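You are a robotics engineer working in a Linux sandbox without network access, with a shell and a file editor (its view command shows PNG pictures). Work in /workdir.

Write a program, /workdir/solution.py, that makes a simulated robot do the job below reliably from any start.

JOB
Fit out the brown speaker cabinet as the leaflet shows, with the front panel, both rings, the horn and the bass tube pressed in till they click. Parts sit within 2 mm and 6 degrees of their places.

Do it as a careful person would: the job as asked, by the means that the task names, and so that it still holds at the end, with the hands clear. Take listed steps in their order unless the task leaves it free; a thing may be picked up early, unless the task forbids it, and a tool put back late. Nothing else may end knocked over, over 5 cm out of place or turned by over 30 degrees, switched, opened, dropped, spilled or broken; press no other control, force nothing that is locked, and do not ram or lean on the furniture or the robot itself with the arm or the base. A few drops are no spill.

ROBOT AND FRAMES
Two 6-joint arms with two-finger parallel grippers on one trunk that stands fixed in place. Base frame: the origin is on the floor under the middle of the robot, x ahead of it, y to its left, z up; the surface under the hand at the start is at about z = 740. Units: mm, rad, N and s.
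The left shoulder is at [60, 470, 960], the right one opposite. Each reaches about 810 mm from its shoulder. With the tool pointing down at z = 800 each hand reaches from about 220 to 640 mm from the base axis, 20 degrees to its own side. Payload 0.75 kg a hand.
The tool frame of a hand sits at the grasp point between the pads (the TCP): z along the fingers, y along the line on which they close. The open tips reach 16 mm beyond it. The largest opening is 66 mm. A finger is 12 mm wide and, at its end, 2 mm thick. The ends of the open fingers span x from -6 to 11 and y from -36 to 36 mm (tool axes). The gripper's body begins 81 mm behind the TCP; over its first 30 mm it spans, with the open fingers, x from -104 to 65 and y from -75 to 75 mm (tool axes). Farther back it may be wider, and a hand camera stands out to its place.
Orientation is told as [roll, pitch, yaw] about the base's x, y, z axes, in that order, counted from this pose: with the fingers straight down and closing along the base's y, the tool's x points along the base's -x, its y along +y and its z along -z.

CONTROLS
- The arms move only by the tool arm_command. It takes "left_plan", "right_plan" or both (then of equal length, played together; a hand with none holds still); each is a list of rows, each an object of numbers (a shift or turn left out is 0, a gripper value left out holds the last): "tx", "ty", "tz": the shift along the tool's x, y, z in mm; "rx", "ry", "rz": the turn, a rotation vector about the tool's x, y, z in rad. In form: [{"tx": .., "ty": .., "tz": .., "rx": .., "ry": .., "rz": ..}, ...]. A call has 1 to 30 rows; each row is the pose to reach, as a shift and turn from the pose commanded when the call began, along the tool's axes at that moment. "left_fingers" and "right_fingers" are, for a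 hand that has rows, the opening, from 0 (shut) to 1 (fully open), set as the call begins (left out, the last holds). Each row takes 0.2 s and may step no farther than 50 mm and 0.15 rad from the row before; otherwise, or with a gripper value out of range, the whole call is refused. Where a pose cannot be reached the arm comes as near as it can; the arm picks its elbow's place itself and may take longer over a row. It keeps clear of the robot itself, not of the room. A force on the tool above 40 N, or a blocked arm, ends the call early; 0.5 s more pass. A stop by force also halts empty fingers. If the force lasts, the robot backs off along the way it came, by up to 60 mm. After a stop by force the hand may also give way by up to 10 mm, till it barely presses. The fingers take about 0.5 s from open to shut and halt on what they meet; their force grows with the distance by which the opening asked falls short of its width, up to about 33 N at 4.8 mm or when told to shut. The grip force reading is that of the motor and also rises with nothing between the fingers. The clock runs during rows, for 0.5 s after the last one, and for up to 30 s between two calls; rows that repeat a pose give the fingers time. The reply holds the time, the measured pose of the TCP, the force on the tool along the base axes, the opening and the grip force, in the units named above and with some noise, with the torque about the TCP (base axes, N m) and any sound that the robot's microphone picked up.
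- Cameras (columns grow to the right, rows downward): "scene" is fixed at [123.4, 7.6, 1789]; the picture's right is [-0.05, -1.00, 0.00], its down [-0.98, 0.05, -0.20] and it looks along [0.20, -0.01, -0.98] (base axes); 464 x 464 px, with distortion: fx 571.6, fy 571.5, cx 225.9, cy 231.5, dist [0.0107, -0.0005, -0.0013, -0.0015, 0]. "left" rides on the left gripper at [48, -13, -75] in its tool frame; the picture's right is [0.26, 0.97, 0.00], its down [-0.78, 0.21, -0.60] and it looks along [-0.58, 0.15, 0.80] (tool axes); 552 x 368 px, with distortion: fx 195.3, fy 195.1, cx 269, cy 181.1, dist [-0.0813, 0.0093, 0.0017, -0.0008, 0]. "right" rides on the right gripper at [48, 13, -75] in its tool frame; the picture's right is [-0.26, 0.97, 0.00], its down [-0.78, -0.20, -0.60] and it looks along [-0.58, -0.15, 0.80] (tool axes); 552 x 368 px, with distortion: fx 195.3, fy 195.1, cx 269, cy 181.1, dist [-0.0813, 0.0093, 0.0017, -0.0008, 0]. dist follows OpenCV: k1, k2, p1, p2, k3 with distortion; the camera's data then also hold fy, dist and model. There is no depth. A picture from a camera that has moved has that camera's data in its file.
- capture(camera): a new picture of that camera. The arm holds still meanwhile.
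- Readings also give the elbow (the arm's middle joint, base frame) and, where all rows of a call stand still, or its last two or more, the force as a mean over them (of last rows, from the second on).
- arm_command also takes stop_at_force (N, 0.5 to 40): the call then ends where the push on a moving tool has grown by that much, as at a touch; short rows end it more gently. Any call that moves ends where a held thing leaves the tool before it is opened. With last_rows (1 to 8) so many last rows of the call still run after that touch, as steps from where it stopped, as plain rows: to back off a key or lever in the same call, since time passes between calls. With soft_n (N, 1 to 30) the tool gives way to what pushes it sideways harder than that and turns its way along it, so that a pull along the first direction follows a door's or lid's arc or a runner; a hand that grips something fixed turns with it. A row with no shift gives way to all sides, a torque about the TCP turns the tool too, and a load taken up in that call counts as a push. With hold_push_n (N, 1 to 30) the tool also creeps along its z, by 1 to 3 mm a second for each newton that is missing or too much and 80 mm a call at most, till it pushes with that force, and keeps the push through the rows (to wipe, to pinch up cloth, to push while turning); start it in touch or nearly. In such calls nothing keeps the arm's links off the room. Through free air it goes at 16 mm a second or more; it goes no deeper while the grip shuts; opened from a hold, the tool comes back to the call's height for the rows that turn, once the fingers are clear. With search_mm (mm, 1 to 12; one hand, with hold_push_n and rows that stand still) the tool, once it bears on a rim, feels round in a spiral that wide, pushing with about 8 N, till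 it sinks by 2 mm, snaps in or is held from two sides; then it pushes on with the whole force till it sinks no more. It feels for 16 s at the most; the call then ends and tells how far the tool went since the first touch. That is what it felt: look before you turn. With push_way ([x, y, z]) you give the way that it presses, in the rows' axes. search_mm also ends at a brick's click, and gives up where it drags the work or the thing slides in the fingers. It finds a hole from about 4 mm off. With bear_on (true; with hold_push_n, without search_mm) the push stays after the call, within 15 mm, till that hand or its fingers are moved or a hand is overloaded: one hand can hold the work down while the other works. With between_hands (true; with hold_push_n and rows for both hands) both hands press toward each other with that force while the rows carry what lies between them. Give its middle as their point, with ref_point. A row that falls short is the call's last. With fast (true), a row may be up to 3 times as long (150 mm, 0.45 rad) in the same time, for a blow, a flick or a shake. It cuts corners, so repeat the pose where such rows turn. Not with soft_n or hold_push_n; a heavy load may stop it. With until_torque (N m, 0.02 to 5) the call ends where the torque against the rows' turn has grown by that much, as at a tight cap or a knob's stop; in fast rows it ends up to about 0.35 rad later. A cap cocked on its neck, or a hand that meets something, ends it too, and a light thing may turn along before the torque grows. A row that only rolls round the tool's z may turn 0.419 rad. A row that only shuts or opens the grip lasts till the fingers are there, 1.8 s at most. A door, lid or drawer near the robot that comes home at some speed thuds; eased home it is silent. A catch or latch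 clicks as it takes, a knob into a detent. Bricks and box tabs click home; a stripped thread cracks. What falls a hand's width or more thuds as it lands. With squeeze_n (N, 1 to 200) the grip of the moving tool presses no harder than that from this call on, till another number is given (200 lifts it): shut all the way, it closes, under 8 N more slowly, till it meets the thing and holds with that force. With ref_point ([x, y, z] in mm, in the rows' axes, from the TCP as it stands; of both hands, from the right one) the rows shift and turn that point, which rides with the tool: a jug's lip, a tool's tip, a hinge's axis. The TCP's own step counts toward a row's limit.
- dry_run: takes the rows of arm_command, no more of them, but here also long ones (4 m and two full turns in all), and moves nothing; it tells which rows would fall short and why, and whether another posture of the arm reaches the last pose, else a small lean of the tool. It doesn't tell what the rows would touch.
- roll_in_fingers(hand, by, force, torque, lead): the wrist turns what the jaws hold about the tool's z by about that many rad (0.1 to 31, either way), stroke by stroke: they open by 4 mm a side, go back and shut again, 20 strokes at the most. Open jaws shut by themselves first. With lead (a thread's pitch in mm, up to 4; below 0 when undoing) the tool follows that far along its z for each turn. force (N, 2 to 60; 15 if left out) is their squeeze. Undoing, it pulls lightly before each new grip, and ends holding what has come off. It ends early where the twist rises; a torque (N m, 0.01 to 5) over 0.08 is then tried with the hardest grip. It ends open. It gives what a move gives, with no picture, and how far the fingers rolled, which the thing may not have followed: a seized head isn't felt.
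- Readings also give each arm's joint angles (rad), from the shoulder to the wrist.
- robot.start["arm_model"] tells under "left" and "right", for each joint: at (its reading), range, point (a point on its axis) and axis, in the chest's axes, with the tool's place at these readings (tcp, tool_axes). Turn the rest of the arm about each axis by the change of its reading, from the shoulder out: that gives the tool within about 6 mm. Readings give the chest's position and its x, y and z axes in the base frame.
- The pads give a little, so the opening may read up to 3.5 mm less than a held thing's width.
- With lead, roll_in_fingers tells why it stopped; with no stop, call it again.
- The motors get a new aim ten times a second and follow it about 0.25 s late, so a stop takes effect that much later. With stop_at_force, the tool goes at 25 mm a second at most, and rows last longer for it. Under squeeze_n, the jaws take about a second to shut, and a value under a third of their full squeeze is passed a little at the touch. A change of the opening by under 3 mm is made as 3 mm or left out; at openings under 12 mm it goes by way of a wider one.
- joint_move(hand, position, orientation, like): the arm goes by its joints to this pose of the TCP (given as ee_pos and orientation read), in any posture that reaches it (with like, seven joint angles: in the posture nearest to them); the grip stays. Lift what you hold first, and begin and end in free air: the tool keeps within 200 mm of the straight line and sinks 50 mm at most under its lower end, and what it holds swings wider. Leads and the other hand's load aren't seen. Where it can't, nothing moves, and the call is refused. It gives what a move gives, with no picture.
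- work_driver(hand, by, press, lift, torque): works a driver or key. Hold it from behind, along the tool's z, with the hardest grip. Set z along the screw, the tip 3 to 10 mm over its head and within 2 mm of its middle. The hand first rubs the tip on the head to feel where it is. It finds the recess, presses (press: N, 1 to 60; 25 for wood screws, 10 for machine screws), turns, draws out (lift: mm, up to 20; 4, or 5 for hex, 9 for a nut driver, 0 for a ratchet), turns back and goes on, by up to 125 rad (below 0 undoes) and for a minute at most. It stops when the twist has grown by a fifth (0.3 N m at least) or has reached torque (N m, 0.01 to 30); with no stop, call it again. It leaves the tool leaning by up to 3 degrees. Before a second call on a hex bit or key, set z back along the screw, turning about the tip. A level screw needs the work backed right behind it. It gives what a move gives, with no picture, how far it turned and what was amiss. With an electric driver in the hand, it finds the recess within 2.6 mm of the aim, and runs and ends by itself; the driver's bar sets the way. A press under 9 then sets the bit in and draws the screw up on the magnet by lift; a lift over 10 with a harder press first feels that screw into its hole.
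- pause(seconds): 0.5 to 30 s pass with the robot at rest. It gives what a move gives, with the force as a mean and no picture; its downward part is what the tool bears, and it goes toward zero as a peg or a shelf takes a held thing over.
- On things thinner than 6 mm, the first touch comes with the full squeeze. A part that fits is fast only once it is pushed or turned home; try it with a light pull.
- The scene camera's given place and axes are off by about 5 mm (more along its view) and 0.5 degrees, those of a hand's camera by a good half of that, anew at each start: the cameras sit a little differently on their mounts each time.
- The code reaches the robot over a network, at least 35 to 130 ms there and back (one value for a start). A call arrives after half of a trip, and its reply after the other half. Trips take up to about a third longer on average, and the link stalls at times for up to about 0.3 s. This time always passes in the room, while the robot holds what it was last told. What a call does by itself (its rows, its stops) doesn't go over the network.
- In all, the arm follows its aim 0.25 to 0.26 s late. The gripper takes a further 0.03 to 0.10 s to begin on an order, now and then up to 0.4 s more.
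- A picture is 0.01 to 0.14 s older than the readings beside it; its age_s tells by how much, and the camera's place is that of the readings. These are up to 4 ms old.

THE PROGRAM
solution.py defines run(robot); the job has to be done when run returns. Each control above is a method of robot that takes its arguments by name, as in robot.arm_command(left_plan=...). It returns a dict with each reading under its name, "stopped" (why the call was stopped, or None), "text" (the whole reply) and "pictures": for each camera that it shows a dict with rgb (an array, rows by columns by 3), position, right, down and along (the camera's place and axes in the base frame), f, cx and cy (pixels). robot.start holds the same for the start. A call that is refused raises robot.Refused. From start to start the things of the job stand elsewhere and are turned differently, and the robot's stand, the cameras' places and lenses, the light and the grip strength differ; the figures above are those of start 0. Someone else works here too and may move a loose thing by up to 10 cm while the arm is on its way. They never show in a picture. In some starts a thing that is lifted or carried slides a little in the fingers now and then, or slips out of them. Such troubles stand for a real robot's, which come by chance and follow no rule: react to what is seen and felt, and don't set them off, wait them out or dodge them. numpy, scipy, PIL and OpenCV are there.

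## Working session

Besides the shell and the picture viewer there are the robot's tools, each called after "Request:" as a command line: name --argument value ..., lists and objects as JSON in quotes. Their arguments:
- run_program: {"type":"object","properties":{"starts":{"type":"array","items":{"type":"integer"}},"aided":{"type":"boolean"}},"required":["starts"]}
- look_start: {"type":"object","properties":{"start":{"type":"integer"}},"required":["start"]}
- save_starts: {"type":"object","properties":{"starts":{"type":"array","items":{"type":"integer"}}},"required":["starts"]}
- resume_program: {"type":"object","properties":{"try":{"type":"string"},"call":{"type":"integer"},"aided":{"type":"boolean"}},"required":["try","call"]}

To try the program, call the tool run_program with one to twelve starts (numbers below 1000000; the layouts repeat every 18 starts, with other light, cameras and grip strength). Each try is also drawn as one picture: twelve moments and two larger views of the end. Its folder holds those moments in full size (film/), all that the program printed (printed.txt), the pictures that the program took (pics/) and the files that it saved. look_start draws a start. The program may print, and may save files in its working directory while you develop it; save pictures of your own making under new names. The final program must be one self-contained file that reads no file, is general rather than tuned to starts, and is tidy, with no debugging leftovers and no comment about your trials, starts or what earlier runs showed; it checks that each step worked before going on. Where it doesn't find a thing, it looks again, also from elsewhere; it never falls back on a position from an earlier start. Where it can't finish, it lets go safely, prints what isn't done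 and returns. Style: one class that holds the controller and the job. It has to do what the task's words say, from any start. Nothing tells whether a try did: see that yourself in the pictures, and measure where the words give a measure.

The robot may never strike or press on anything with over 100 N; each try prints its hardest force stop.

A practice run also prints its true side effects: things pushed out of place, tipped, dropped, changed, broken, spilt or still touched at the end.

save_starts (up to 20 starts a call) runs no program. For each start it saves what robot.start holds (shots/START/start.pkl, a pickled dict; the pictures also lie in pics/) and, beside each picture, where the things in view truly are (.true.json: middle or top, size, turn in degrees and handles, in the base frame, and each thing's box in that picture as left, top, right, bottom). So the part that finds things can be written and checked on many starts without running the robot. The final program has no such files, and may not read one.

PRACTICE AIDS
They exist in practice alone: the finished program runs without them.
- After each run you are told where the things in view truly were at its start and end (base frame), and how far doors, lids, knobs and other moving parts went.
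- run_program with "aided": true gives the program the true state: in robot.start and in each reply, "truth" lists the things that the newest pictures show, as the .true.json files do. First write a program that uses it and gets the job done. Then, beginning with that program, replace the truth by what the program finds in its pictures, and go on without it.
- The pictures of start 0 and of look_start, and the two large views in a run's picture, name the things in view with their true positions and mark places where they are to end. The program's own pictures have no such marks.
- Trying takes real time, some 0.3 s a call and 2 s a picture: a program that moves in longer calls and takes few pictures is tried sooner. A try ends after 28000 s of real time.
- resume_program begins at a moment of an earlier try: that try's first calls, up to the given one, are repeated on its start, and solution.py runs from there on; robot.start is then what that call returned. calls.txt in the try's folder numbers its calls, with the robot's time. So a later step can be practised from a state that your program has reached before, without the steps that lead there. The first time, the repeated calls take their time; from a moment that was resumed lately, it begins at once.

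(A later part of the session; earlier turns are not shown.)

```bash
cd /workdir; cat src/40* src/50*
```

```text
# ---------------------------------------------------------------- the robot at work


class Trouble(Exception):
    """A step did not work."""


class SpeakerFitter:
    """Controls both arms and does the job with them."""

    def __init__(self, robot):
        self.robot = robot
        self.arms = [Record(hand=hand, nominal=make_rig(hand), rig=make_rig(hand), load=None, parked=False,
                            calibrated=False, view=make_view(robot.start["pictures"][hand], None),
                            ways=np.zeros(6), sag=np.zeros(6), play=JOINT_PLAY.copy(),
                            friction_doubt=[np.diag(sizes) ** 2 for sizes in zip(JOINT_SAG, JOINT_PLAY / 3)])
                     for hand in ("right", "left")]
        self.cabinet, self.leaflet = thing("cabinet"), thing("leaflet")
        self.things = [self.cabinet]
        self.edge, self.clicks = WORKPLACE[0][0], 0
        self.note(robot.start)

    # ------------------------------------------------------------ moving

    def note(self, reply):
        """Take over a reply's readings.  The joint angles are rounded, so the TCP's place sharpens them."""
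        self.reply = reply
        self.clicks += "snap" in reply["text"] or "click" in reply["text"]
        for arm in self.arms:
            joints = np.array(reply[arm.hand + "_joint angles"])[[0, 1, 3, 4, 5, 6]]
            axes = Rotation.from_euler("xyz", reply[arm.hand + "_orientation"]).as_matrix() @ STRAIGHT_DOWN
            miss = step_between(forward(arm.nominal, joints), frame(reply[arm.hand + "_ee_pos"], axes))
            weights = np.repeat([5e-3, 0.7], 3)
            slopes = jacobian(arm.nominal, joints) * weights[:, None]
            arm.joints = joints + np.linalg.solve(slopes.T @ slopes + np.eye(6), slopes.T @ (weights * miss))
            arm.opening = reply[arm.hand + "_width"]
            if arm.load:
                arm.load.pose = self.tool(arm) @ arm.grip

    def tool(self, arm):
        return forward(arm.rig, arm.joints)

    def take_control(self, arm):
        """Rows count from the commanded pose, which no reading tells, so command a known one."""
        arm.command = drawn_in(arm.nominal, shifted(forward(arm.nominal, arm.joints), 5 * Z), 0)
        angles = Rotation.from_matrix(arm.command[:3, :3] @ STRAIGHT_DOWN).as_euler("xyz")
        try:
            self.note(self.robot.joint_move(hand=arm.hand, position=arm.command[:3, 3].tolist(),
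                                            orientation=angles.tolist(), like=self.reply[arm.hand + "_joint angles"]))
        except self.robot.Refused:
            arm.command = forward(arm.nominal, arm.joints + arm.sag)
        arm.aim = inverse(arm.nominal, arm.command)
        arm.sag[1:3] = (arm.aim - arm.joints)[1:3]

    def send(self, arm, aims, **options):
        """Give the motors these aims, one after the other.  Tells whether nothing stopped them."""
        poses, last = [], arm.aim
        for aim in aims:
            step = step_between(forward(arm.nominal, last), forward(arm.nominal, aim))
            count = int(max(norm(step[:3]) / 42, norm(step[3:]) / 0.13)) + 1
            poses += [forward(arm.nominal, between) for between in np.linspace(last, aim, count + 1)[1:]]
            last = aim
        for first in range(0, len(poses), 22):
            steps = [step_between(np.eye(4), inv(arm.command) @ pose) for pose in poses[first:first + 22]]
            rows = [dict(zip(("tx", "ty", "tz", "rx", "ry", "rz"), step.tolist())) for step in steps]
            self.note(self.robot.arm_command(**{arm.hand + "_plan": rows}, **options))
            arm.command = forward(arm.nominal, arm.joints) if self.reply["stopped"] else poses[first + len(rows) - 1]
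            arm.aim = inverse(arm.nominal, arm.command)
            if arm.load and arm.opening < arm.grasp.width - arm.grasp.give:
                self.lose(arm)
            if "out of reach" in self.reply["text"]:
                self.take_control(arm)
                return False
            if self.reply["stopped"]:
                return False
        return True

    def lose(self, arm):
        part, arm.load = arm.load, None
        part.lost = True
        raise Trouble(f"the {part.name} has slipped out of the fingers")

    def learn_friction(self, arm, wanted, moved, travelled):
        """Correct the sag and the play of each joint that moved by how far it fell short in free air."""
        for joint in np.nonzero(moved)[0]:
            drift = np.array([JOINT_SAG[joint] * (2 * travelled + 0.03), JOINT_PLAY[joint] * (0.2 * travelled + 0.03)])
            doubt, share = arm.friction_doubt[joint] + np.diag(drift**2), np.array([1, arm.ways[joint]])
            gain = doubt @ share / (share @ doubt @ share + JOINT_SCATTER[joint] ** 2)
            change = gain * np.clip((wanted - arm.joints)[joint], -0.02, 0.02)
            arm.sag[joint] += change[0]
            arm.play[joint] = np.clip(arm.play[joint] + change[1], 0.001, 0.025)
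            arm.friction_doubt[joint] = doubt - np.outer(gain, share @ doubt)

    def follow(self, arm, path):
        """Go along joint angles, aiming ahead by what gravity and friction hold back."""
        start, aims = arm.joints, []
        for before, joints in zip([start, *path], path):
            arm.ways = np.where(np.abs(joints - before) > 1e-4, np.sign(joints - before), arm.ways)
            aims.append(joints + arm.sag + arm.play * arm.ways)
        if not self.send(arm, aims + aims[-1:]):
            raise Trouble(f"the {arm.hand} arm was stopped on its way")
        self.learn_friction(arm, path[-1], (arm.joints - start) * arm.ways > 0.005, norm(path[-1] - start))

    def glide(self, arm, goal, pace=20):
        self.follow(arm, straight_path(arm.rig, self.tool(arm), goal, pace))

    def miss(self, arm, goal, point):
        return step_between(self.tool(arm) @ frame(point), goal @ frame(point))

    def inch(self, arm, goal, point, free=True):
        """One small move that puts a point of the tool where the goal has it.

        A joint that turns back has to cross its friction and lands less exactly, so others stand in where they can.
        """
        weights = np.array([1, 1, 0.4, 70, 70, 70])
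        slopes, miss = weights[:, None] * jacobian(arm.rig, arm.joints, point), weights * self.miss(arm, goal, point)
        changes = (moving * np.linalg.lstsq(slopes * moving, miss)[0] for moving in product((0, 1), repeat=6))
        change = min(changes, key=lambda step: norm([*slopes @ step - miss, *REVERSAL_ERROR * (step * arm.ways < 0)]))
        wanted, arm.ways = arm.joints + change, np.where(change, np.sign(change), arm.ways)
        if self.send(arm, [np.where(change, wanted + arm.sag + arm.play * arm.ways, arm.aim)]) and free:
            self.learn_friction(arm, wanted, change, norm(change))

    def set_fingers(self, arm, opening, squeeze=200):
        self.send(arm, [arm.aim], squeeze_n=squeeze, **{arm.hand + "_fingers": min(opening / FULL_OPENING, 1.0)})

    # ------------------------------------------------------------ keeping clear

    def room_for(self, points, ignore=()):
        """How far points stay from the table, the robot's stand, the leaflets and all things but those to ignore."""
        room = min(points[:, 2].min() - TABLE, (points - STAND_CORNER)[:, ::2].max(1).min(), AMPLE)
        for other in self.things:
            if other.pose is not None and not any(other is ignored for ignored in ignore):
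                room = min(room, gap(other.form, other.pose, points))
        return min(room, self.room_at_back(points))

    def room_at_back(self, points):
        """The leaflet and those of the next jobs stand in a row, with gaps only where a part lies."""
        if self.leaflet.pose is None:
            return AMPLE
        local = carry(inv(self.leaflet.pose), points)
        in_front = -carry(frame(axes=turn_y(-LEAFLET_LEAN)), local)[:, 0]
        for other in self.things:
            if other.pose is not None:
                depth, across, _ = carry(inv(self.leaflet.pose), other.pose[:3, 3])
                if depth > -60 and abs(across) > LEAFLET_WIDTH / 2:
                    aside = local[:, 1] * np.sign(across)
                    aside = np.minimum(aside - LEAFLET_WIDTH / 2, abs(across) + other.form.radius + 42 - aside)
                    in_front = np.maximum(in_front, np.minimum(aside, LEAFLET_DEPTH - local[:, 0]))
        return in_front.min()

    def room_in_flight(self, arm, tool):
        """The room around a hand and its load, with low things allowed for that nobody has looked at."""
        points = [carry(tool, points) for points in hand_points(round(arm.opening))]
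        if arm.load:
            points.append(carry(tool @ arm.grip, arm.load.form.corners))
        points = np.vstack(points) + (not arm.calibrated) * 20 * (X - Z)
        return min(self.room_for(points, [arm.load]), points[:, 2].min() - TABLE - CLUTTER + AMPLE / 2)

    def routes(self, arm, goal):
        """Ways to the goal, the lowest first: each is a list of legs."""
        start, rig = self.tool(arm), arm.rig
        top = max(start[2, 3], goal[2, 3])
        for rise, draw_in in product((0, 20, 45, 80, 130), (0, 60, 140)):
            ends = [shifted(pose, (top + rise - pose[2, 3]) * Z) for pose in (start, goal)]
            ends = [drawn_in(rig, pose, draw_in) for pose in ends]
            yield [straight_path(rig, start, ends[0]), joint_path(rig, *ends), straight_path(rig, ends[1], goal)]

    def travel(self, arm, goal):
        """Go to a pose through free air.  The way may be tight only near ends that are tight."""
        for other in self.arms:
            if other is not arm and not other.parked:
                self.park(other)
        arm.parked = False
        self.go_round(arm, goal)

    def go_round(self, arm, goal):
        ends = [(pose[:3, 3], self.room_in_flight(arm, pose) - 1.5) for pose in (self.tool(arm), goal)]
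        for route in self.routes(arm, goal):
            path = sum(route, [])
            tools = (forward(arm.rig, joints) for joints in path)
            if all(self.room_in_flight(arm, tool) >= min(18, *(room + 0.15 * norm(tool[:3, 3] - place)
                                                               for place, room in ends)) for tool in tools):
                return self.follow(arm, path)
        raise Trouble(f"the {arm.hand} arm has no free way")

    def park(self, arm):
        """Bring a hand to its own side, out of the other's way and of the scene camera's view."""
        side = np.sign(arm.rig.shoulder[1])
        self.go_round(arm, frame([270, 590 * side, 980], turn_z(0.3 * side) @ STRAIGHT_DOWN))
        arm.parked = True

    # ------------------------------------------------------------ looking

    def snapshot(self, arm):
        return make_view(self.robot.capture(camera=arm.hand)["pictures"][arm.hand], np.eye(4))

    def from_pose(self, arm, view, tool, opening):
        """A view as a hand's camera has it with the tool at this pose."""
        blockers = [(finger_shape(round(opening, 1), arm.hand), tool)]
        return Record(**{**vars(view), "camera": tool @ arm.rig.mount, "blockers": blockers,
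                         "error": 0.3 if arm.calibrated else 3})

    def look(self, arm):
        return self.from_pose(arm, self.snapshot(arm), self.tool(arm), arm.opening)

    def others(self, item):
        return [(other.form, other.pose) for other in self.things if other is not item and other.pose is not None]

    def viewpoints(self, arm, point, distances, room, tilts=(0, 0.25, 0.5, 0.75)):
        """Free poses in reach from which a hand's camera sees a point, clear of the fingers."""
        outward = np.arctan2(*(point - arm.rig.shoulder)[1::-1])
        for away, tilt, lean, spin in product(distances, tilts, (0, -0.4, 0.4), (0, -0.6, 0.6, -1.2, 1.2)):
            axes = turn_z(outward) @ turn(lean * X) @ turn_y(-tilt) @ turn_z(spin) @ STRAIGHT_DOWN
            tool = frame(point - axes @ (arm.rig.mount[:3, 3] + away * unit(np.array([-0.2, 0, 1]))), axes)
            if joint_margin(arm.rig, inverse(arm.rig, tool)) > 0.08:
                if self.room_in_flight(arm, shifted(tool, (room - 20) * (X / 2 - Z))) > 20:
                    yield tool

    def shown(self, arm, tool, points, item=None):
        """Which points the camera would see from a pose, past the fingers and all things but one."""
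        view = self.from_pose(arm, arm.view, tool, arm.opening)
        return unhidden(view, points, self.others(item))

    # ------------------------------------------------------------ calibrating

    def first_sight(self, arm):
        """Look over the table from high up till cabinet and leaflet are found.  Gives the cabinet's pose and a shot."""
        side = np.sign(arm.rig.shoulder[1])
        for aside, x, spin in product((130, 10, 250), (340, 390), (-0.2, -0.6, 0.2)):
            pose = drawn_in(arm.rig, frame([x, aside * side, 1020], turn_z(spin * side) @ STRAIGHT_DOWN), 0)
            self.travel(arm, pose)
            shot = Record(joints=arm.joints, view=self.snapshot(arm))
            view = self.from_pose(arm, shot.view, self.tool(arm), arm.opening)
            if self.leaflet.pose is None:
                found = search(view, self.leaflet.form, frame(), ((400, 900), WORKPLACE[1]), headings=0.25)
                self.leaflet.pose = levelled(found[0].pose) if found and found[0].quality > 0.62 else None
            found = search(view, self.cabinet.form, frame(), WORKPLACE)
            if found and found[0].quality > 0.58 and self.leaflet.pose is not None:
                return levelled(found[0].pose), shot
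        raise Trouble(f"the {arm.hand} camera finds no cabinet with its leaflet")

    def calibrate(self, arm):
        """Find an arm's errors from views of the cabinet and the fingertips.  Gives those views."""
        first = not any(other.calibrated for other in self.arms)
        cabinet, shot = self.first_sight(arm)
        if first or norm((cabinet - self.cabinet.pose)[:3, 3]) > 45:
            self.cabinet.pose = cabinet
        rim = carry(cabinet, spots((-116, 116), (-38, 38), RIM + 1, (9, 3)))
        poses = [pose for pose in self.viewpoints(arm, rim.mean(0), (170, 220, 280, 350, 430), 30)
                 if self.shown(arm, pose, rim, self.cabinet).mean() > 0.8]
        shots = [shot]
        for pose in most_telling(arm.hand, poses, cabinet, 6):
            self.travel(arm, pose)
            shots.append(Record(joints=arm.joints, view=self.snapshot(arm)))
        rig, cabinet, agreeing = solve_calibration(arm.hand, shots, arm.opening, cabinet)
        if agreeing < 6:
            raise Trouble(f"the {arm.hand} camera's views of the cabinet don't agree")

        def views():
            return [self.from_pose(arm, shot.view, forward(rig, shot.joints), arm.opening) for shot in shots]

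        arm.rig, arm.calibrated = rig, True
        leaflet = find_in_all(views(), self.leaflet.form, self.leaflet.pose, spread([20, 20, 1], [0.3, 0.3, 3]),
                              [(self.cabinet.form, cabinet)])
        if first:
            self.leaflet.pose = levelled(leaflet.pose)
        else:
            # Both arms must agree on where things are: by the cabinet, unless the leaflet shows that it was moved.
            move, by_leaflet = levelled(self.cabinet.pose) @ inv(cabinet), self.leaflet.pose @ inv(levelled(leaflet.pose))
            if leaflet.quality > 0.6 and norm(((move - by_leaflet) @ cabinet)[:3, 3]) > 12:
                move = by_leaflet
            rig.shoulder, cabinet = carry(move, rig.shoulder), move @ cabinet
            rig.offsets[0] += heading(move) * rig.mirror[0]
        self.cabinet.pose = cabinet
        return views()

    # ------------------------------------------------------------ finding things

    def sweep(self, arm, area, away=270):
        """Views that together show as much of an area as this arm can see from near by."""
        cells = block(*(np.arange(*span, 30) for span in area), [TABLE + 20])
        depth, across, _ = carry(inv(self.leaflet.pose), cells).T
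        cells = cells[(depth < np.where(np.abs(across) > LEAFLET_WIDTH / 2, LEAFLET_DEPTH, 0)) & (cells[:, 0] > self.edge)]
        aims = block(*(np.linspace(*span, int(np.ptp(span) / 130) + 3)[1:-1] for span in area), [TABLE])
        poses = [pose for aim in aims for pose in self.viewpoints(arm, aim, [away], 30, (0, 0.35))]
        shown = []
        for pose in poses:
            rays = cells - carry(pose, arm.rig.mount[:3, 3])
            shown.append(self.shown(arm, pose, cells) & (norm(rays, axis=1) < 1.5 * away) & (unit(rays)[:, 2] < -0.65))
        views, unseen = [], np.ones(len(cells), bool)
        while poses and len(views) < 4:
            best = np.argmax((shown & unseen).sum(1))
            if (shown[best] & unseen).mean() < 0.04:
                break
            unseen &= ~shown[best]
            self.travel(arm, poses[best])
            views.append(self.look(arm))
        return views

    def seek(self, item, views, area, witnesses=()):
        """Search views for a thing, at places that no other thing takes.  Tells whether it was found."""
        others, tried, best = self.others(item), [], Record(quality=0.56, pose=None)
        taken = [footprint(other.form, other.pose) for other in self.things if other is not item
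                 and other.pose is not None and {item.name, other.name} != {"brace", "stand"}]
        for view, rest in product(views, RESTS.get(item.name, [frame()])):
            for found in search(view, item.form, rest, area, others):
                middle = footprint(item.form, found.pose).mean(0).tolist()
                if (found.quality < 0.56 or any(cv2.pointPolygonTest(place, middle, True) > -5 for place in taken)
                        or any(norm(step_between(pose, found.pose) * np.repeat([1, 30], 3)) < 4 for pose in tried)):
                    continue
                tried.append(found.pose)
                found = find_in_all([*views, *witnesses], item.form, found.pose, resting_doubt(item, 2.5), others)
                if found.quality > best.quality:
                    best = Record(quality=found.quality, pose=found.pose, rest=rest)
        if best.pose is not None:
            item.pose, item.rest, item.lost = levelled(best.pose, best.rest), best.rest, False
        return best.pose is not None

    def find_again(self, item, last=None):
        """Search for a thing around where it was, then over the whole table, from ever other places."""
        areas = [] if last is None else [(around(last, 140), 220)]
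        for area, away in [*areas, (WORKPLACE, 300), *((area, 170) for area, _ in areas), (WORKPLACE, 220)]:
            for arm in sorted(self.arms, key=lambda arm: abs(arm.rig.shoulder[1] - np.mean(area[1]))):
                if self.seek(item, self.sweep(arm, area, away), area):
                    return
        raise Trouble(f"the {item.name} can't be found")

    def survey(self):
        """Calibrate both arms and find everything that the job needs."""
        views, witnesses = [], []
        for arm in self.arms:
            self.take_control(arm)
        for arm in self.arms:
            witnesses += self.keep_trying(4, self.calibrate, arm)
            x, y = self.cabinet.pose[:2, 3]
            views += self.sweep(arm, ((x - 160, x + 210), sorted((y, y + 400 * np.sign(arm.rig.shoulder[1])))))
        names = ("panel", "rack", "foam", "board", "woofer", "woofer", "ring", "ring", "horn", "tweeter", "tube")
        items = [thing(name) for name in names]
        self.things += items
        for item in [item for item in items if not self.seek(item, views, WORKPLACE, witnesses)]:
            self.find_again(item)
        rack = items[1]
        self.things = [item for item in self.things if item is not rack] + [thing("stand", rack.pose)]
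        self.things += [thing("brace", rack.pose @ pose) for pose in IN_STAND]
        self.edge = table_edge(views + witnesses, min(item.pose[0, 3] for item in self.things))

    def sight(self, view, item, slack):
        """Refine the pose of a thing at rest.  Tells whether it is there."""
        guess = item.pose if item.rest is None else levelled(item.pose, item.rest)
        found = find(view, item.form, guess, resting_doubt(item, slack), self.others(item))
        there = bool(found) and found.quality > (0.42 if slack < 3 else 0.5)
        if there:
            item.pose = found.pose
        return there

    def review(self, arm, view, part):
        """Check the things around a part, for someone may have moved one."""
        for item in self.things:
            points = carry(item.pose, item.form.corners)
            if item is not part and norm(points - part.pose[:3, 3], axis=1).min() < 130:
                if unhidden(view, points, self.others(item)).mean() > 0.6 and not self.sight(view, item, 3):
                    self.seek(item, [view], around(item.pose, 130))

    def sight_load(self, arm, view):
        """See how the load sits in the fingers: as it was taken, unless it has clearly slid."""
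        part, tool, form = arm.load, self.tool(arm), arm.load.form
        if part.name == "foam":
            form = squashed(form, arm.grip[1, :3], arm.opening / arm.grasp.width)
        doubt = spread([3, 0.5, 3], [2, 8, 2], tool[:3, :3])
        pose, slid = find_near_or_far(view, form, tool @ arm.taken, 0.1 * doubt, doubt, self.others(part))
        if pose is None:
            raise Trouble(f"the {part.name} isn't seen in the fingers")
        part.pose, arm.grip = pose, inv(tool) @ pose
        if slid:
            arm.taken = arm.grip

    def sight_seated(self, arm, part, seat):
        """See how a part lies in the cabinet.  Gives the step to it from its seat."""
        view = self.look(arm)
        self.sight(view, self.cabinet, 2)
        near, far = spread([1.2, 1.2, 0.6], [0.7, 0.7, 2]), spread([3.5, 3.5, 6], [5, 5, 5])
        pose, _ = find_near_or_far(view, part.form, self.cabinet.pose @ seat, near, far, self.others(part))
        if pose is None:
            part.lost = True
            raise Trouble(f"the {part.name} isn't seen in its place")
        part.pose = pose
        middle = frame((part.form.low + part.form.high) / 2)
        return step_between(self.cabinet.pose @ seat @ middle, pose @ middle)
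```

```bash
cd /workdir; cat src/60* src/70* src/80*
```

```text
    # ------------------------------------------------------------ planning

    def crowding(self, tool, opening, part):
        """How tight it is for the hand at a pose."""
        fingers, body = hand_points(round(opening))
        if self.room_for(carry(tool, fingers[fingers[:, 2] > 12]), [part]) < 0.5:
            return np.inf
        room = self.room_for(carry(tool, fingers[fingers[:, 2] <= 12]), [part])
        if room > -1:
            room = min(room, self.room_for(carry(tool, body), [part]) / 2 - 1)
        return 4 / np.clip(room, 1, 8) + 20 * max(1 - room, 0) if room > -1 else np.inf

    def best_hold(self, arm, part, pose, grasp, opening, rise=25, drops=(0,)):
        """The cheapest way for an arm to have a part at a pose in this grasp, or a drop above that pose."""
        best = Record(arm=arm, grasp=grasp, cost=np.inf)
        poses = alike(part.form, pose)
        strains = [strain(arm.rig, turned @ grasp.tool, rise) + grasp.cost for turned in poses]
        for k, drop in product(np.argsort(strains), drops):
            cost = strains[k] + 0.4 * drop
            if cost + 0.5 < best.cost:
                cost += self.crowding(shifted(poses[k] @ grasp.tool, drop * Z), opening, part)
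                if cost < best.cost:
                    best.cost, best.pose, best.drop = cost, poses[k], drop
        return best

    def best_take(self, arm, part, pose, grasp):
        return self.best_hold(arm, part, pose, grasp, grasp.taking)

    def best_put(self, arm, part, pose, grasp):
        return self.best_hold(arm, part, pose, grasp, grasp.leaving)

    def best_seating(self, arm, part, pose, grasp):
        rise, drops = HEIGHTS[part.name][0] + 18, DROPS.get(part.name, (0,))
        hold = self.best_hold(arm, part, pose, grasp, grasp.leaving, rise, drops)
        hold.cost *= 1.5
        return hold

    def holds(self, best, part, pose, choice=GRASPS):
        """All arms and grasps that serve at a pose, the cheapest first."""
        holds = [best(arm, part, pose, grasp) for arm, grasp in product(self.arms, choice[part.name])]
        return sorted((hold for hold in holds if hold.cost < np.inf), key=lambda hold: hold.cost)

    def best_pair(self, holds, best, part, pose, limit=np.inf):
        """Of these holds, the one that is cheapest if it has to serve at a second pose too: the cost and both."""
        pair = np.inf, None, None
        for hold in holds:
            if hold.cost + 0.7 < min(pair[0], limit):
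                second = best(hold.arm, part, pose, hold.grasp)
                if hold.cost + second.cost < pair[0]:
                    pair = hold.cost + second.cost, hold, second
        return pair

    def free_spots(self, part, arms):
        """Poses in which a part can rest on the table between the arms, with their costs, the likeliest first."""
        free, corner = np.ones((600, 400), np.uint8), np.array([0, -600])
        free[:, :int(self.edge / 2) + 1] = 0
        for form, pose in [*self.others(part), (self.leaflet.form, self.leaflet.pose)]:
            cv2.fillConvexPoly(free, ((footprint(form, pose) - corner) / 2).round().astype(np.int32), 0)
        room = 2 * cv2.distanceTransform(free, cv2.DIST_L2, 3)
        middle = np.clip(self.cabinet.pose[1, 3], -100, 0)
        places = block(np.arange(self.edge, self.leaflet.pose[0, 3], 8), middle + np.arange(-200, 220, 8), [TABLE])
        far = np.maximum(np.max([norm(places - arm.rig.shoulder, axis=1) for arm in arms], 0), 600) / 50
        spots, chance = [], np.random.default_rng(0)
        for rest, angle in product(RESTS.get(part.name, [frame()]), np.arange(0, 360, 15) * DEGREE):
            pose = frame(axes=turn_z(angle)) @ rest
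            if carry(pose, part.form.corners)[:, 2].min() > 2:
                continue
            rim = footprint(part.form, pose)
            rim = np.vstack([rim, (rim + np.roll(rim, 1, 0)) / 2, rim / 2])
            columns, rows = ((places[:, None, :2] + rim - corner) / 2).round().astype(int).T
            spare = room[rows.clip(0, 599), columns.clip(0, 399)].min(0)
            spots += [(15 / min(spare[k], 25), far[k] + chance.exponential(1.5), pose, places[k], rest)
                      for k in np.nonzero(spare > 6)[0]]
        spots = sorted(spots, key=lambda spot: spot[0] + spot[1])[:600]
        return [(cost, shifted(pose, place), rest) for cost, _, pose, place, rest in spots]

    def relay(self, part, takes, onward, best):
        """Better a plan by a carry to a spot where one of the onward holds can take over.  Gives such spots too."""
        useful = []
        for count, (cost, pose, rest) in enumerate(self.free_spots(part, (takes[0].arm, onward[0].arm))):
            if count > 60 and best.cost < 14 + count / 15:
                break
            cost += DETOUR - 3
            cost += self.best_pair(onward, self.best_take, part, pose, best.cost - cost - takes[0].cost)[0]
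            if cost + takes[0].cost < best.cost:
                useful.append((cost, pose))
                first, take, put = self.best_pair(takes, self.best_put, part, pose, best.cost - cost)
                if cost + first < best.cost:
                    best = Record(cost=cost + first, take=take, put=put, rest=rest, spot=pose)
        return best, [pose for _, pose in sorted(useful, key=lambda spot: spot[0])]

    def plan(self, part, seat):
        """The next carry for a part: to its seat, or to a spot from which one or two more bring it there."""
        arm, goal = self.holder(part), self.cabinet.pose @ seat
        takes = [Record(arm=arm, grasp=arm.grasp, cost=0)] if arm else self.holds(self.best_take, part, part.pose)
        cost, take, put = self.best_pair(takes, self.best_seating, part, goal)
        best = Record(cost=cost, take=take, put=put, rest=None)
        if takes and cost > takes[0].cost + DETOUR and (onward := self.holds(self.best_seating, part, goal)):
            best, spots = self.relay(part, takes, onward, best)
            for spot in spots[:4]:
                if best.cost == np.inf and (onward := self.holds(self.best_put, part, spot)):
                    best = self.relay(part, takes, onward, best)[0]
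        return best


    # ------------------------------------------------------------ handling

    def holder(self, part):
        return next((arm for arm in self.arms if arm.load is part), None)

    def hover(self, arm, tool, rise):
        self.travel(arm, drawn_in(arm.rig, shifted(tool, rise * Z), 0))

    def rise(self, arm, by):
        self.glide(arm, drawn_in(arm.rig, shifted(self.tool(arm), by * Z), 0), 12)

    def spot(self, arm, item, slack):
        """Look at a thing that should be near by, and give the view.  If it has gone, find it and start anew."""
        view = self.look(arm)
        if not self.sight(view, item, slack):
            if not self.seek(item, [view], around(item.pose, 140)):
                self.find_again(item, item.pose)
            raise Trouble(f"the {item.name} wasn't where it had been seen")
        return view

    def lower(self, arm, goal, point, free=False):
        """Go down to a pose in short steps.  Gives how far above it the hand was held up."""
        behind, above = 0, -self.miss(arm, goal, point)[2]
        while above > 0.6 and behind < 6:
            step = min(above, np.clip(above / 4, 3, 6))
            self.inch(arm, shifted(goal, (above - step - behind) * Z), point, free)
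            before, above = above, -self.miss(arm, goal, point)[2]
            behind = behind + 2 if before - above < 0.4 * step else max(behind - 2, 0)
        return above

    def press(self, arm, point, most):
        """Push straight down at a point of the tool, harder and harder up to a force, or till it clicks."""
        clicks = self.clicks
        for force in np.arange(8, most + 1, 6):
            levers = -jacobian(arm.rig, arm.joints, point)[2]
            aim = arm.joints + arm.sag + force * levers / JOINT_STIFFNESS + arm.play * np.tanh(levers / 100)
            if not self.send(arm, np.linspace(arm.aim, aim, 3)[[1, 2, 2]]) or self.clicks > clicks:
                break
        self.send(arm, np.linspace(arm.aim, arm.joints + arm.sag, 3)[1:])

    def pick(self, part, take):
        """Take a part off the table and see that it is in the fingers."""
        arm, grasp, turned = take.arm, take.grasp, inv(part.pose) @ take.pose

        def goal(height=0):
            return shifted(part.pose @ turned @ grasp.tool, height * Z)

        self.hover(arm, goal(), 65)
        self.set_fingers(arm, grasp.taking)
        self.review(arm, self.spot(arm, part, 5), part)
        self.glide(arm, goal(22))
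        self.spot(arm, part, 2)
        self.lower(arm, goal(10), FINGERTIP, free=True)
        if self.lower(arm, goal(), FINGERTIP) < 2.5:
            self.set_fingers(arm, 0, grasp.squeeze)
        if not -grasp.give < arm.opening - grasp.width < 2.5:
            self.set_fingers(arm, grasp.taking)
            raise Trouble(f"the fingers missed the {part.name}")
        off = step_between(inv(grasp.tool), inv(self.tool(arm)) @ part.pose @ turned)
        arm.load, arm.grasp = part, grasp
        arm.grip = arm.taken = nudged(inv(grasp.tool), off * [1, 0, 1, 0, 1, 0])
        self.rise(arm, 25)
        self.sight_load(arm, self.look(arm))

    def let_go(self, arm):
        arm.load = None
        self.set_fingers(arm, arm.grasp.leaving)

    def set_down(self, part, plan):
        """Put the load on a free spot of the table."""
        arm = plan.put.arm
        self.hover(arm, plan.put.pose @ inv(arm.grip), 45)
        view = self.look(arm)
        self.sight_load(arm, view)
        self.review(arm, view, part)
        goal, point = plan.put.pose @ inv(arm.grip), arm.grip[:3, 3]
        self.glide(arm, shifted(goal, 15 * Z))
        self.lower(arm, shifted(goal, 4 * Z), point, free=True)
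        self.lower(arm, shifted(goal, -2 * Z), point)
        self.let_go(arm)
        part.pose, part.rest = plan.spot, plan.rest
        self.rise(arm, 45)
        self.spot(arm, part, 4)

    def overlook(self, arm, tool):
        """Go to this pose, or beside it if the load would hide the cabinet there, and look at both."""
        rim = carry(self.cabinet.pose, spots((-116, 116), (-38, 38), RIM + 1.5, (15, 2)))

        def share(pose):
            view = self.from_pose(arm, arm.view, pose, arm.opening)
            return unhidden(view, rim, [(arm.load.form, pose @ arm.grip)]).mean()

        poses = [drawn_in(arm.rig, shifted(tool, aside * self.cabinet.pose[:3, 1]), 0) for aside in (0, 50, -50)]
        self.travel(arm, poses[0] if share(poses[0]) > 0.25 else max(poses, key=share))
        self.sight_load(arm, self.spot(arm, self.cabinet, 5))

    def over(self, arm, seat, height):
        """The tool's pose that has the load so high over its seat, and the load's place in the tool's frame."""
        return shifted(self.cabinet.pose @ seat, height * Z) @ inv(arm.grip), arm.grip[:3, 3]

    def line_up(self, arm, seat, height):
        """Bring the load down to a height over its seat, by what the camera sees of both, till it is right over it."""
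        for _ in range(4):
            self.lower(arm, *self.over(arm, seat, height + 9), free=True)
            view = self.look(arm)
            self.sight(view, self.cabinet, 1.2)
            self.sight_load(arm, view)
            self.lower(arm, *self.over(arm, seat, height), free=True)
            if norm(self.miss(arm, *self.over(arm, seat, height))[:2]) < 0.95:
                return
            self.glide(arm, self.over(arm, seat, height + 16)[0])

    def insert(self, part, put, seat):
        """Bring the load down into its seat, press it home if it must click, and let go."""
        arm, (clear, tight), clicks = put.arm, HEIGHTS[part.name], self.clicks
        self.overlook(arm, self.over(arm, seat, clear + 32)[0])
        self.glide(arm, self.over(arm, seat, clear + 18)[0])
        self.line_up(arm, seat, max(tight + 1.5, put.drop))
        if self.lower(arm, *self.over(arm, seat, put.drop)) > 5:
            raise Trouble(f"the {part.name} catches on its way in")
        if part.name in CLICKING and not put.drop and self.clicks == clicks:
            self.press(arm, arm.grip[:3, 3], 32)
        self.let_go(arm)
        part.pose, part.rest = self.cabinet.pose @ seat, None
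        self.rise(arm, 35 + max(RIM - seat[2, 3] - part.form.high[2], 0))

    def push(self, part):
        """Press on a part in the cabinet with the fingertips.  Gives the arm that did."""
        holds = self.holds(self.best_take, part, part.pose, PUSHES)
        if not holds:
            raise Trouble(f"the fingertips can't get at the {part.name}")
        arm, tool = holds[0].arm, inv(self.cabinet.pose) @ holds[0].pose @ holds[0].grasp.tool
        rise = 30 + max(RIM - tool[2, 3], 0)
        self.hover(arm, self.cabinet.pose @ tool, rise)
        self.set_fingers(arm, holds[0].grasp.taking)
        self.spot(arm, self.cabinet, 2.5)
        self.glide(arm, shifted(self.cabinet.pose @ tool, 16 * Z))
        self.lower(arm, shifted(self.cabinet.pose @ tool, 5 * Z), FINGERTIP, free=True)
        self.lower(arm, shifted(self.cabinet.pose @ tool, -Z), FINGERTIP)
        self.press(arm, FINGERTIP, 38 if part.name in CLICKING else 14)
        self.rise(arm, rise + 8)
        self.set_fingers(arm, FULL_OPENING)
        return arm

    def fit(self, part, put):
        """Put the load into its seat and see that it is home, with a push or two if need be."""
        arm, seat, clicks = put.arm, inv(self.cabinet.pose) @ put.pose, self.clicks
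        self.insert(part, put, seat)
        tolerance, part.tries = 1.5 + 0.2 * part.tries, part.tries + 1
        for pushes in range(3):
            off = self.sight_seated(arm, part, seat)
            placed = max(norm(off[:2]), off[2]) < tolerance and norm(off[3:]) < 3 * tolerance * DEGREE
            if self.clicks > clicks if part.name in CLICKING else placed:
                self.things = [item for item in self.things if item is not part]
                self.cabinet.form = merged((self.cabinet.form, frame()), (part.form, inv(self.cabinet.pose) @ part.pose))
                return
            if pushes == 2 or part.name not in PUSHES or norm(off[:2]) > 3.5:
                raise Trouble(f"the {part.name} isn't home")
            arm = self.push(part)

    # ------------------------------------------------------------ the job

    def back_off(self):
        """Lift each hand out of a tight place."""
        for arm in self.arms:
            for _ in range(4):
                if not arm.parked and self.room_in_flight(arm, self.tool(arm)) < 12:
                    self.rise(arm, 22)

    def keep_trying(self, count, action, *arguments):
        for left in reversed(range(count)):
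            try:
                return action(*arguments)
            except Trouble as trouble:
                if not left:
                    raise
                print(f"Trying again: {trouble}.")

    def carry_once(self, name, seat):
        """Bring a part of this name one carry nearer to its seat.  Tells whether it is home."""
        self.back_off()
        parts = [item for item in self.things if item.name == name]
        for part in parts:
            if part.lost:
                self.find_again(part, part.pose)
        begun = [part for part in parts if self.holder(part) or part.rest is None]
        plan, part = min(((self.plan(part, seat), part) for part in begun or parts), key=lambda pair: pair[0].cost)
        if plan.cost == np.inf:
            raise Trouble(f"no way is found to bring the {name} to its place")
        if not self.holder(part):
            self.pick(part, plan.take)
        if plan.rest is None:
            self.fit(part, plan.put)
        else:
            self.set_down(part, plan)
        return plan.rest is None

    def fit_part(self, name, u, z):
        for _ in range(5):
            if self.keep_trying(6, self.carry_once, name, frame((u, 0, z))):
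                return
        raise Trouble(f"the {name} can't be brought to its place")

    def withdraw(self, arm):
        """Put down what a hand still holds, and bring it clear."""
        self.back_off()
        if part := arm.load:
            puts = ((self.best_put(arm, part, pose, arm.grasp), pose, rest)
                    for _, pose, rest in self.free_spots(part, [arm]))
            put, pose, rest = next((put for put in puts if put[0].cost < np.inf), (None, None, None))
            if put is None:
                raise Trouble(f"there is no room to put the {part.name} down")
            self.set_down(part, Record(put=put, spot=pose, rest=rest))
        if not arm.parked:
            self.park(arm)

    def work(self):
        steps = list(STEPS)
        try:
            self.survey()
            while steps:
                self.fit_part(*steps[0])
                steps.pop(0)
            print("The cabinet is fitted out.")
        except Trouble as trouble:
            print(f"Giving up: {trouble}.  Not fitted: {', '.join(step[0] for step in steps)}.")
        for arm in sorted(self.arms, key=lambda arm: arm.parked):
            try:
                self.keep_trying(3, self.withdraw, arm)
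            except Trouble as trouble:
                print(f"The {arm.hand} hand isn't clear: {trouble}.")


def run(robot):
    SpeakerFitter(robot).work()
```

```bash
cd /workdir; cat dev/log.sh; ls runs | tail -30; sh dev/log.sh 036_start38 | tail -60 | cut -c1-230
```

```text
#!/bin/sh
# condensed log: log.sh run [from] [to]
awk -v a=${2:-0} -v b=${3:-99999} '/^Traceback/{exit} {if ($1+0>0) n=$1+0; if (n>=a && n<=b) print}' /workdir/runs/$1/printed.txt | sed -E 's/ +/ /g; s/ F \[/ F[/; s/ real [0-9]+ cpu [0-9]+//; s/^ ?([0-9]+) [0-9]+s/\1/; s/-0\.0/0/g; s/ 0\.0/ 0/g; s/\[0\.0/[0/g; s/([0-9])\.0([] ,])/\1\2/g' | cut -c1-170
020_start38
020_start40
020_start44
021_start40
022_start36
023_start40
024_start40
025_start40
026_start40
027_start40
028_start40
029_start40
030_start36
031_start36
032_start36
033_start1
034_start36
035_start36
036_start37
036_start38
036_start39
036_start40
036_start41
036_start42
036_start43
036_start44
036_start45
036_start46
036_start47
036_start48
384 STATE 6 woofer
384 plan woofer 3.5 right w52 tilt 0 drop 2 seat (1s)
384 plan woofer 3.3 right w52 tilt 0 drop 2 seat (1s)
388 sight woofer q0.97 n144 [0 0.9 1.3][0.1 -0.1 0] T[500 -309 756] y167 t0 z[740, 771]
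397 lower left 0.1 calls 3 miss [-0.4 -0.1 -0.1][-0.1 0.4 -0.2] F[0.4 0.1 1.5]
398 shut w50.7 32.6
400 load q0.92 q0.93 [0.5 0.1 0.1][-0.2 0.2 0] w50.7 T[501 -309 781] y167 t0 z[766, 797]
402 load q0.89 q0.90 [0.3 0 0.3][-0.1 0 0] w50.7 T[363 -45 856] y138 t0 z[840, 871]
410 load q0.83 q0.83 [0.7 0.1 0][-0.3 0.4 0] w50.7 T[364 -44 819] y137 t0 z[803, 835]
413 lined up 10 [0.9 -0.1 0.4][0 -0.1 0] F[0.8 1.5 -0.2]
416 lower left 0.3 calls 3 miss [-0.4 -0.7 -0.3][-0.1 0 0.1] F[0.1 0.7 1]
419 seated q0.81 n143 q0.84 [0.5 0.5 0.7][-0.1 0.3 0] T[365 -44 804] y137 t0 z[788, 819]
419 STATE 7 woofer
419 plan woofer 4.5 right w52 tilt 0 drop 2 seat (0s)
422 sight woofer q0.99 n145 [0.7 -0.6 1.1][0 -0.1 0] T[281 -343 756] y-43 t0 z[740, 771]
432 lower left 0.4 calls 3 miss [-0.7 -0.2 -0.4][0.1 0.2 -0.1] F[-0.1 0.6 1.2]
433 shut w50.7 33.5
435 load q0.06 q0.12 [4.4 0.5 5.4][3.2 -24 0] w51.4 T[277 -329 762] y-39 t38 z[729, 795]
Trying again: the woofer isn't seen in the fingers.
[436] stopped in row 1 (right hand): the held thing left the tool; the commanded pose is now the measured one stopped in row 1 (right hand): the held thing left the tool;
Trying again: the woofer has slipped out of the fingers.
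436 STATE again
443 seek woofer 3 False
443 seek woofer 0 False
453 seek woofer 4 False
466 seek woofer 4 False
478 seek woofer 4 False
478 seek woofer 0 False
486 seek woofer 4 False
498 seek woofer 4 False
Trying again: the woofer can't be found.
498 STATE again
508 seek woofer 3 False
508 seek woofer 0 False
518 seek woofer 4 False
531 seek woofer 4 False
543 seek woofer 4 False
543 seek woofer 0 False
551 seek woofer 4 False
563 seek woofer 4 False
Trying again: the woofer can't be found.
563 STATE again
573 seek woofer 3 False
573 seek woofer 0 False
583 seek woofer 4 False
596 seek woofer 4 False
608 seek woofer 4 False
608 seek woofer 0 False
616 seek woofer 4 False
628 seek woofer 4 False
Trying again: the woofer can't be found.
628 STATE again
638 seek woofer 3 False
638 seek woofer 0 False
648 seek woofer 4 False
661 seek woofer 4 False
673 seek woofer 4 False
673 seek woofer 0 False
681 seek woofer 4 False
693 seek woofer 4 False
```

```bash
cd /workdir; cat dev/show.py; cat dev/dbg.py; cat dev/t_plan.py; ls dev tmp | head -120
```

```text
from dbg import *
import sys
def load(run,n):
    d=pickle.load(open(f'/workdir/runs/{run}/v{n}.pkl','rb')); f,fy,cx,cy=d['lens']
    v=make_view(dict(rgb=np.load(f'/workdir/runs/{run}/v{n}.npy'),f=f,fy=fy,cx=cx,cy=cy,dist=d['dist']),d['camera']); v.blockers=[(finger_shape(round(d['opening'],1),d['hand']),d['tool'])]
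    cab=merged((FORMS['cabinet'],frame()),*[(FORMS[a],frame((u,0,z))) for a,u,z in STEPS[:d['seated']]])
    T=[Record(name=a,pose=p,form=cab if a=='cabinet' else FORMS[a]) for a,p in d['things'] if p is not None]
    held=min([t for t in T if t.name==d['load']],key=lambda t:norm((t.pose-d['tool'])[:3,3])) if d['load'] else None
    return Record(view=v,things=T,held=held,others=lambda t:[(o.form,o.pose) for o in T if o is not t],**{k:d[k] for k in('tool','opening','truth','hand','seated')})
def zoom(v,centre,r,size=500,items=()):
    c=project(v,centre)[0]; r=r*v.lens[0]/norm(centre-v.camera[:3,3]); lo=c-r; sc=size/(2*r)
    im=cv2.warpAffine((255*np.clip(v.image[:,:,::-1]/235.,0,1)**.65).astype(np.uint8),np.array([[sc,0,-lo[0]*sc],[0,sc,-lo[1]*sc]]),(size,size),flags=cv2.INTER_CUBIC)
    for (form,pose,others),col in zip(items,[(0,255,0),(255,0,255),(255,255,0)]*4):
        e,p=features(v,form,pose,others)
        for u in project(v,carry(pose,e[:,:3]))[0]: cv2.circle(im,tuple(np.round((u-lo)*sc*16).astype(int)),14,col,-1,cv2.LINE_AA,4)
    return im
if __name__=='__main__':
    ims=[]; R=float(os.environ.get('R',60)) if (os:=__import__('os')) else 0
    for a in sys.argv[1:]:
        if 'start' in a: run=a; continue
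        raw=a.endswith('r'); n=int(a.rstrip('r')); d=load(run,n); cab=d.things[0]
        items=[] if raw else [(t.form,t.pose,d.others(t)) for t in ([d.held] if d.held else [])+[cab]]
        ims.append(label(zoom(d.view,carry(d.tool,np.array([0,0,28.])),R,460,items),f'{run[4:]} {n}'))
    sheet(ims,min(len(ims),3)); print('drawn')
import pickle,json,glob,time
from job import *
np.set_printoptions(precision=2,suppress=True,linewidth=200)
def campose(c): return frame(c['position'],Rotation.from_matrix(np.c_[c['right'],c['down'],c['along']]).as_matrix())
def toolof(r,h): return frame(r[h+'_ee_pos'],Rotation.from_euler('xyz',r[h+'_orientation']).as_matrix()@STRAIGHT_DOWN)
def overlay(view,items,size=560,pad=14,whole=False):
    """items: (form,pose,others)"""
    D=[]
    for form,pose,others in items:
        e,p=features(view,form,pose,others); D.append(project(view,carry(pose,e[:,:3]))[0])
    A=np.vstack(D)
    if whole or not len(A): lo=np.zeros(2); hi=np.array(view.image.shape[1::-1])
    else: lo=A.min(0)-pad;hi=A.max(0)+pad
    sc=size/max(hi-lo); M=np.array([[sc,0,-lo[0]*sc],[0,sc,-lo[1]*sc]])
    im=cv2.warpAffine((255*np.clip(view.image[:,:,::-1]/235.,0,1)**.7).astype(np.uint8),M,(size,size),flags=cv2.INTER_CUBIC)
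    for d,col in zip(D,[(0,255,0),(255,0,255),(255,255,0),(0,0,255),(0,160,255)]*9):
        for u in d: cv2.circle(im,tuple(np.round((u-lo)*sc*16).astype(int)),12,col,-1,cv2.LINE_AA,4)
    return im
def label(im,t): cv2.putText(im,t,(4,14),0,.45,(0,0,0),3); cv2.putText(im,t,(4,14),0,.45,(0,255,255),1); return im
def sheet(ims,cols,f='/workdir/tmp/a.png'):
    ims=list(ims)
    while len(ims)%cols: ims.append(np.zeros_like(ims[0]))
    cv2.imwrite(f,np.vstack([np.hstack(ims[i:i+cols]) for i in range(0,len(ims),cols)]))
def truth(s):
    T={}
    for c in('scene','left','right'):
        for t in json.load(open(f'/workdir/shots/{s}/pics/000_{c}.true.json'))['things']: T[(t['name'],tuple(t['centre']))]=t
    return list(T.values())
def start(s): return pickle.load(open(f'/workdir/shots/{s}/start.pkl','rb'))
class Spy:
    """logs every call"""
    def __init__(s,robot): s._r=robot; s.start=robot.start; s.Refused=robot.Refused; s.calls=[]; s.base=0
    def __getattr__(s,name):
        def f(**kw):
            try: r=getattr(s._r,name)(**kw)
            except s.Refused as e: print('REFUSED',name,e); s.calls.append((name,kw,dict(text=str(e)))); raise
            s.calls.append((name,kw,{k:v for k,v in r.items() if k!='pictures'}))
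            if name in('arm_command','joint_move'):
                x=[l for l in r['text'].split('\n') if not l.startswith(('left_','right_','clock','chest','left joints','right joints'))]
                if x or r['stopped']: print(f"[{len(s.calls)+s.base}]",r['stopped'] or '',' | '.join(x)[:300])
            return r
        return f
LYING=frame([0,0,13.6],turn_y(84*DEGREE))@frame([0,0,-22])
def true_things(T):
    """(name,pose) in my frames; board/tube heading ambiguous"""
    out=[]
    for t in T:
        n=t['name']; key={'brown speaker cabinet':'cabinet','green crossover board':'board','foam block':'foam','cabinet brace':'brace','woofer':'woofer','tweeter':'tweeter','grey front panel':'panel','silver trim ring':'ring','red tweeter horn':'horn','black bass tube':'tube','speaker leaflet':'leaflet','brace stand':'stand'}.get(n)
        if not key: continue
        P=frame([*t['centre'][:2],740],turn_z((t['yaw']+90)*DEGREE))
        if key=='brace': P=shifted(P,5*Z)
        if key=='leaflet': P=P@frame([-64.6,0,0])
        if key=='tube': P=P@frame(axes=turn_z(np.pi))@LYING
        out.append((key,P))
    return out
def scene_view(s,pic=None):
    pic=pic or start(s)['pictures']['scene']; v=make_view(pic,campose(pic)); C=dict(true_things(truth(s)))['cabinet']
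    f=find(v,FORMS['cabinet'],C,spread([9,9,5],[.3,.3,.7])); v.camera=C@inv(frame(f.pose[:3,3],turn_z(heading(f.pose))))@v.camera; return v

def layout(s,_c={}):
    """all true things of a layout, merged over the saved starts"""
    T={}
    for k in [k for k in list(range(18))+list(range(100,139)) if k%18==s%18]:
        for t in truth(k):
            if not any(n==t['name'] and norm(np.subtract(c,t['centre']))<5 for n,c in T): T[(t['name'],tuple(t['centre']))]=t
    return list(T.values())
from dbg import *
import sys
from multiprocessing import Pool
class Fake: pass
def make(s):
    r=Fake(); r.start=start(s); d=SpeakerFitter(r); T=true_things(layout(s)); D=dict(T)
    d.cabinet.pose=D['cabinet']; d.leaflet.pose=D.get('leaflet',frame([*{6:(655,-90),9:(610,-110),16:(655,-50),17:(555,-90)}.get(s,(0,0)),740]))
    d.things+=[thing(n,p) for n,p in T if n not in('cabinet','leaflet')]
    d.edge=[t['centre'][0] for t in layout(s) if 'heat' in t['name']][0]-132
    for a in d.arms: a.calibrated=True
    return d
def job(s):
    d=make(s); out=[]
    for name,u,z in STEPS:
        seat=frame((u,0,z)); t0=time.time(); parts=[t for t in d.things if t.name==name]
        plans=[d.plan(p,seat) for p in parts]; k=np.argmin([p.cost for p in plans]); part,p=parts[k],plans[k]; txt=name[:2]
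        for leg in range(3):
            if p.cost==np.inf: txt+=' FAIL'; break
            tl=lambda P: np.arccos(-(P@p.take.grasp.tool)[2,2].clip(-1,1))/DEGREE
            txt+=f" {p.take.arm.hand[0]}{(str(round(tl(p.take.pose)))+'/' if name=='tube' else '')}{tl(p.put.pose):.0f}:{p.cost:.0f}"+(f'd{p.put.drop}' if p.put.drop>3 else '')
            if p.rest is None: break
            part.pose=p.put.pose; p=d.plan(part,seat)
        d.things=[t for t in d.things if t is not part]; d.cabinet.form=merged((d.cabinet.form,frame()),(part.form,seat)); out.append(txt+(f" ({time.time()-t0:.0f}s)" if time.time()-t0>5 else ''))
    return f"{s:2d} "+'|'.join(out)
if __name__=='__main__':
    with Pool(2) as P:
        for r in P.imap(job,[int(a) for a in sys.argv[1:]] or range(18)): print(r,flush=True)
dev:
__pycache__
build.sh
cfg.py
dbg.py
fit0.py
harness.py
job.py
lib0.py
log.sh
meas.py
mo.py
pfit.py
plot.py
sfm.py
show.py
t_joint.py
t_plan.py
t_search.py
t_show.py
t_why.py
tour.py
vis0.py
vs.py

tmp:
a.png
b.png
c2.py
c3.py
c4.py
c5.py
c6.py
cab1.py
cabposes.pkl
cabposes10.pkl
cfg.json
col.pkl
col.py
dyn.py
e1.py
e2.py
e3.py
e4.py
e5.py
e6.py
e7.py
e8.py
eh.py
f1.py
f2.py
g.py
h6.py
ik1.py
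ik2.py
ik3.py
ik4.py
j1.pkl
j1.py
k1.py
k2.py
k3.py
k4.py
k5.py
kin.py
lf.py
lf2.py
lf3.py
m.py
map.py
mont.py
n1.py
n2.py
p1.py
p2.py
p3.py
poses10.pkl
r1.py
r2.py
s1.py
s2.py
s3.py
s4.py
sc.py
scenes0.png
scenes1.png
sfm10.pkl
t1.py
tb.py
tb2.py
v1.py
```

```bash
cd /workdir/dev; ls ../runs/036_start38 | grep -E '^v4[2-4]' | tr '\n' ' '; R=70 python3 show.py 036_start38 422r 425r 435r; sed -n 430,440p ../runs/036_start38/calls.txt | cut -c1-250; tail -30 ../runs/036_start38/printed.txt | cut -c1-200
```

```text
v422.npy v422.pkl v424.npy v424.pkl v43.npy v435.npy v435.pkl v439.npy v439.pkl v441.npy v441.pkl v443.npy v443.pkl v446.npy v446.pkl v448.npy v448.pkl 430 739.0 s arm_command
431 740.0 s arm_command
432 740.9 s arm_command
433 742.7 s arm_command
434 744.6 s arm_command
435 744.9 s capture
436 745.8 s arm_command
437 747.5 s arm_command
438 751.5 s arm_command
439 751.8 s capture
440 756.7 s arm_command
 638  1326s   seek woofer 3 False
 638  1326s   seek woofer 0 False
 648  1350s   seek woofer 4 False
 661  1393s   seek woofer 4 False
 673  1424s   seek woofer 4 False
 673  1424s   seek woofer 0 False
 681  1445s   seek woofer 4 False
 693  1480s   seek woofer 4 False
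Traceback (most recent call last):
  File "/workdir/dev/harness.py", line 89, in run
    try: d.work()
         ~~~~~~^^
  File "/workdir/dev/harness.py", line 71, in work
    s.save(f'{s.done} {STEPS[s.done][0]}'); s.fit_part(*STEPS[s.done]); s.done+=1
                                            ~~~~~~~~~~^^^^^^^^^^^^^^^^
  File "/workdir/dev/job.py", line 1619, in fit_part
    if self.keep_trying(6, self.carry_once, name, frame((u, 0, z))):
       ~~~~~~~~~~~~~~~~^^^^^^^^^^^^^^^^^^^^^^^^^^^^^^^^^^^^^^^^^^^^
  File "/workdir/dev/job.py", line 1592, in keep_trying
    return action(*arguments)
  File "/workdir/dev/harness.py", line 67, in carry_once
    s.again=s.done+1; return super().carry_once(*a)
                             ~~~~~~~~~~~~~~~~~~^^^^
  File "/workdir/dev/job.py", line 1604, in carry_once
    self.find_again(part, part.pose)
    ~~~~~~~~~~~~~~~^^^^^^^^^^^^^^^^^
  File "/workdir/dev/job.py", line 1251, in find_again
    raise Trouble(f"the {item.name} can't be found")
job.Trouble: the woofer can't be found
 693  1480s pictures 165 real 2552 cpu 193Traceback (most recent call last):
  File "/workdir/dev/show.py", line 21, in <module>
    raw=a.endswith('r'); n=int(a.rstrip('r')); d=load(run,n); cab=d.things[0]
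                                                 ~~~~^^^^^^^
  File "/workdir/dev/show.py", line 4, in load
    d=pickle.load(open(f'/workdir/runs/{run}/v{n}.pkl','rb')); f,fy,cx,cy=d['lens']
                  ~~~~^^^^^^^^^^^^^^^^^^^^^^^^^^^^^^^^^^^^^^
FileNotFoundError: [Errno 2] No such file or directory: '/workdir/runs/036_start38/v425.pkl'
```

```bash
cd /workdir/dev; R=70 python3 show.py 036_start38 424r 435r 439r && ls ../runs/036_start38/*.png
```

```text
drawn
../runs/036_start38/film.png
```

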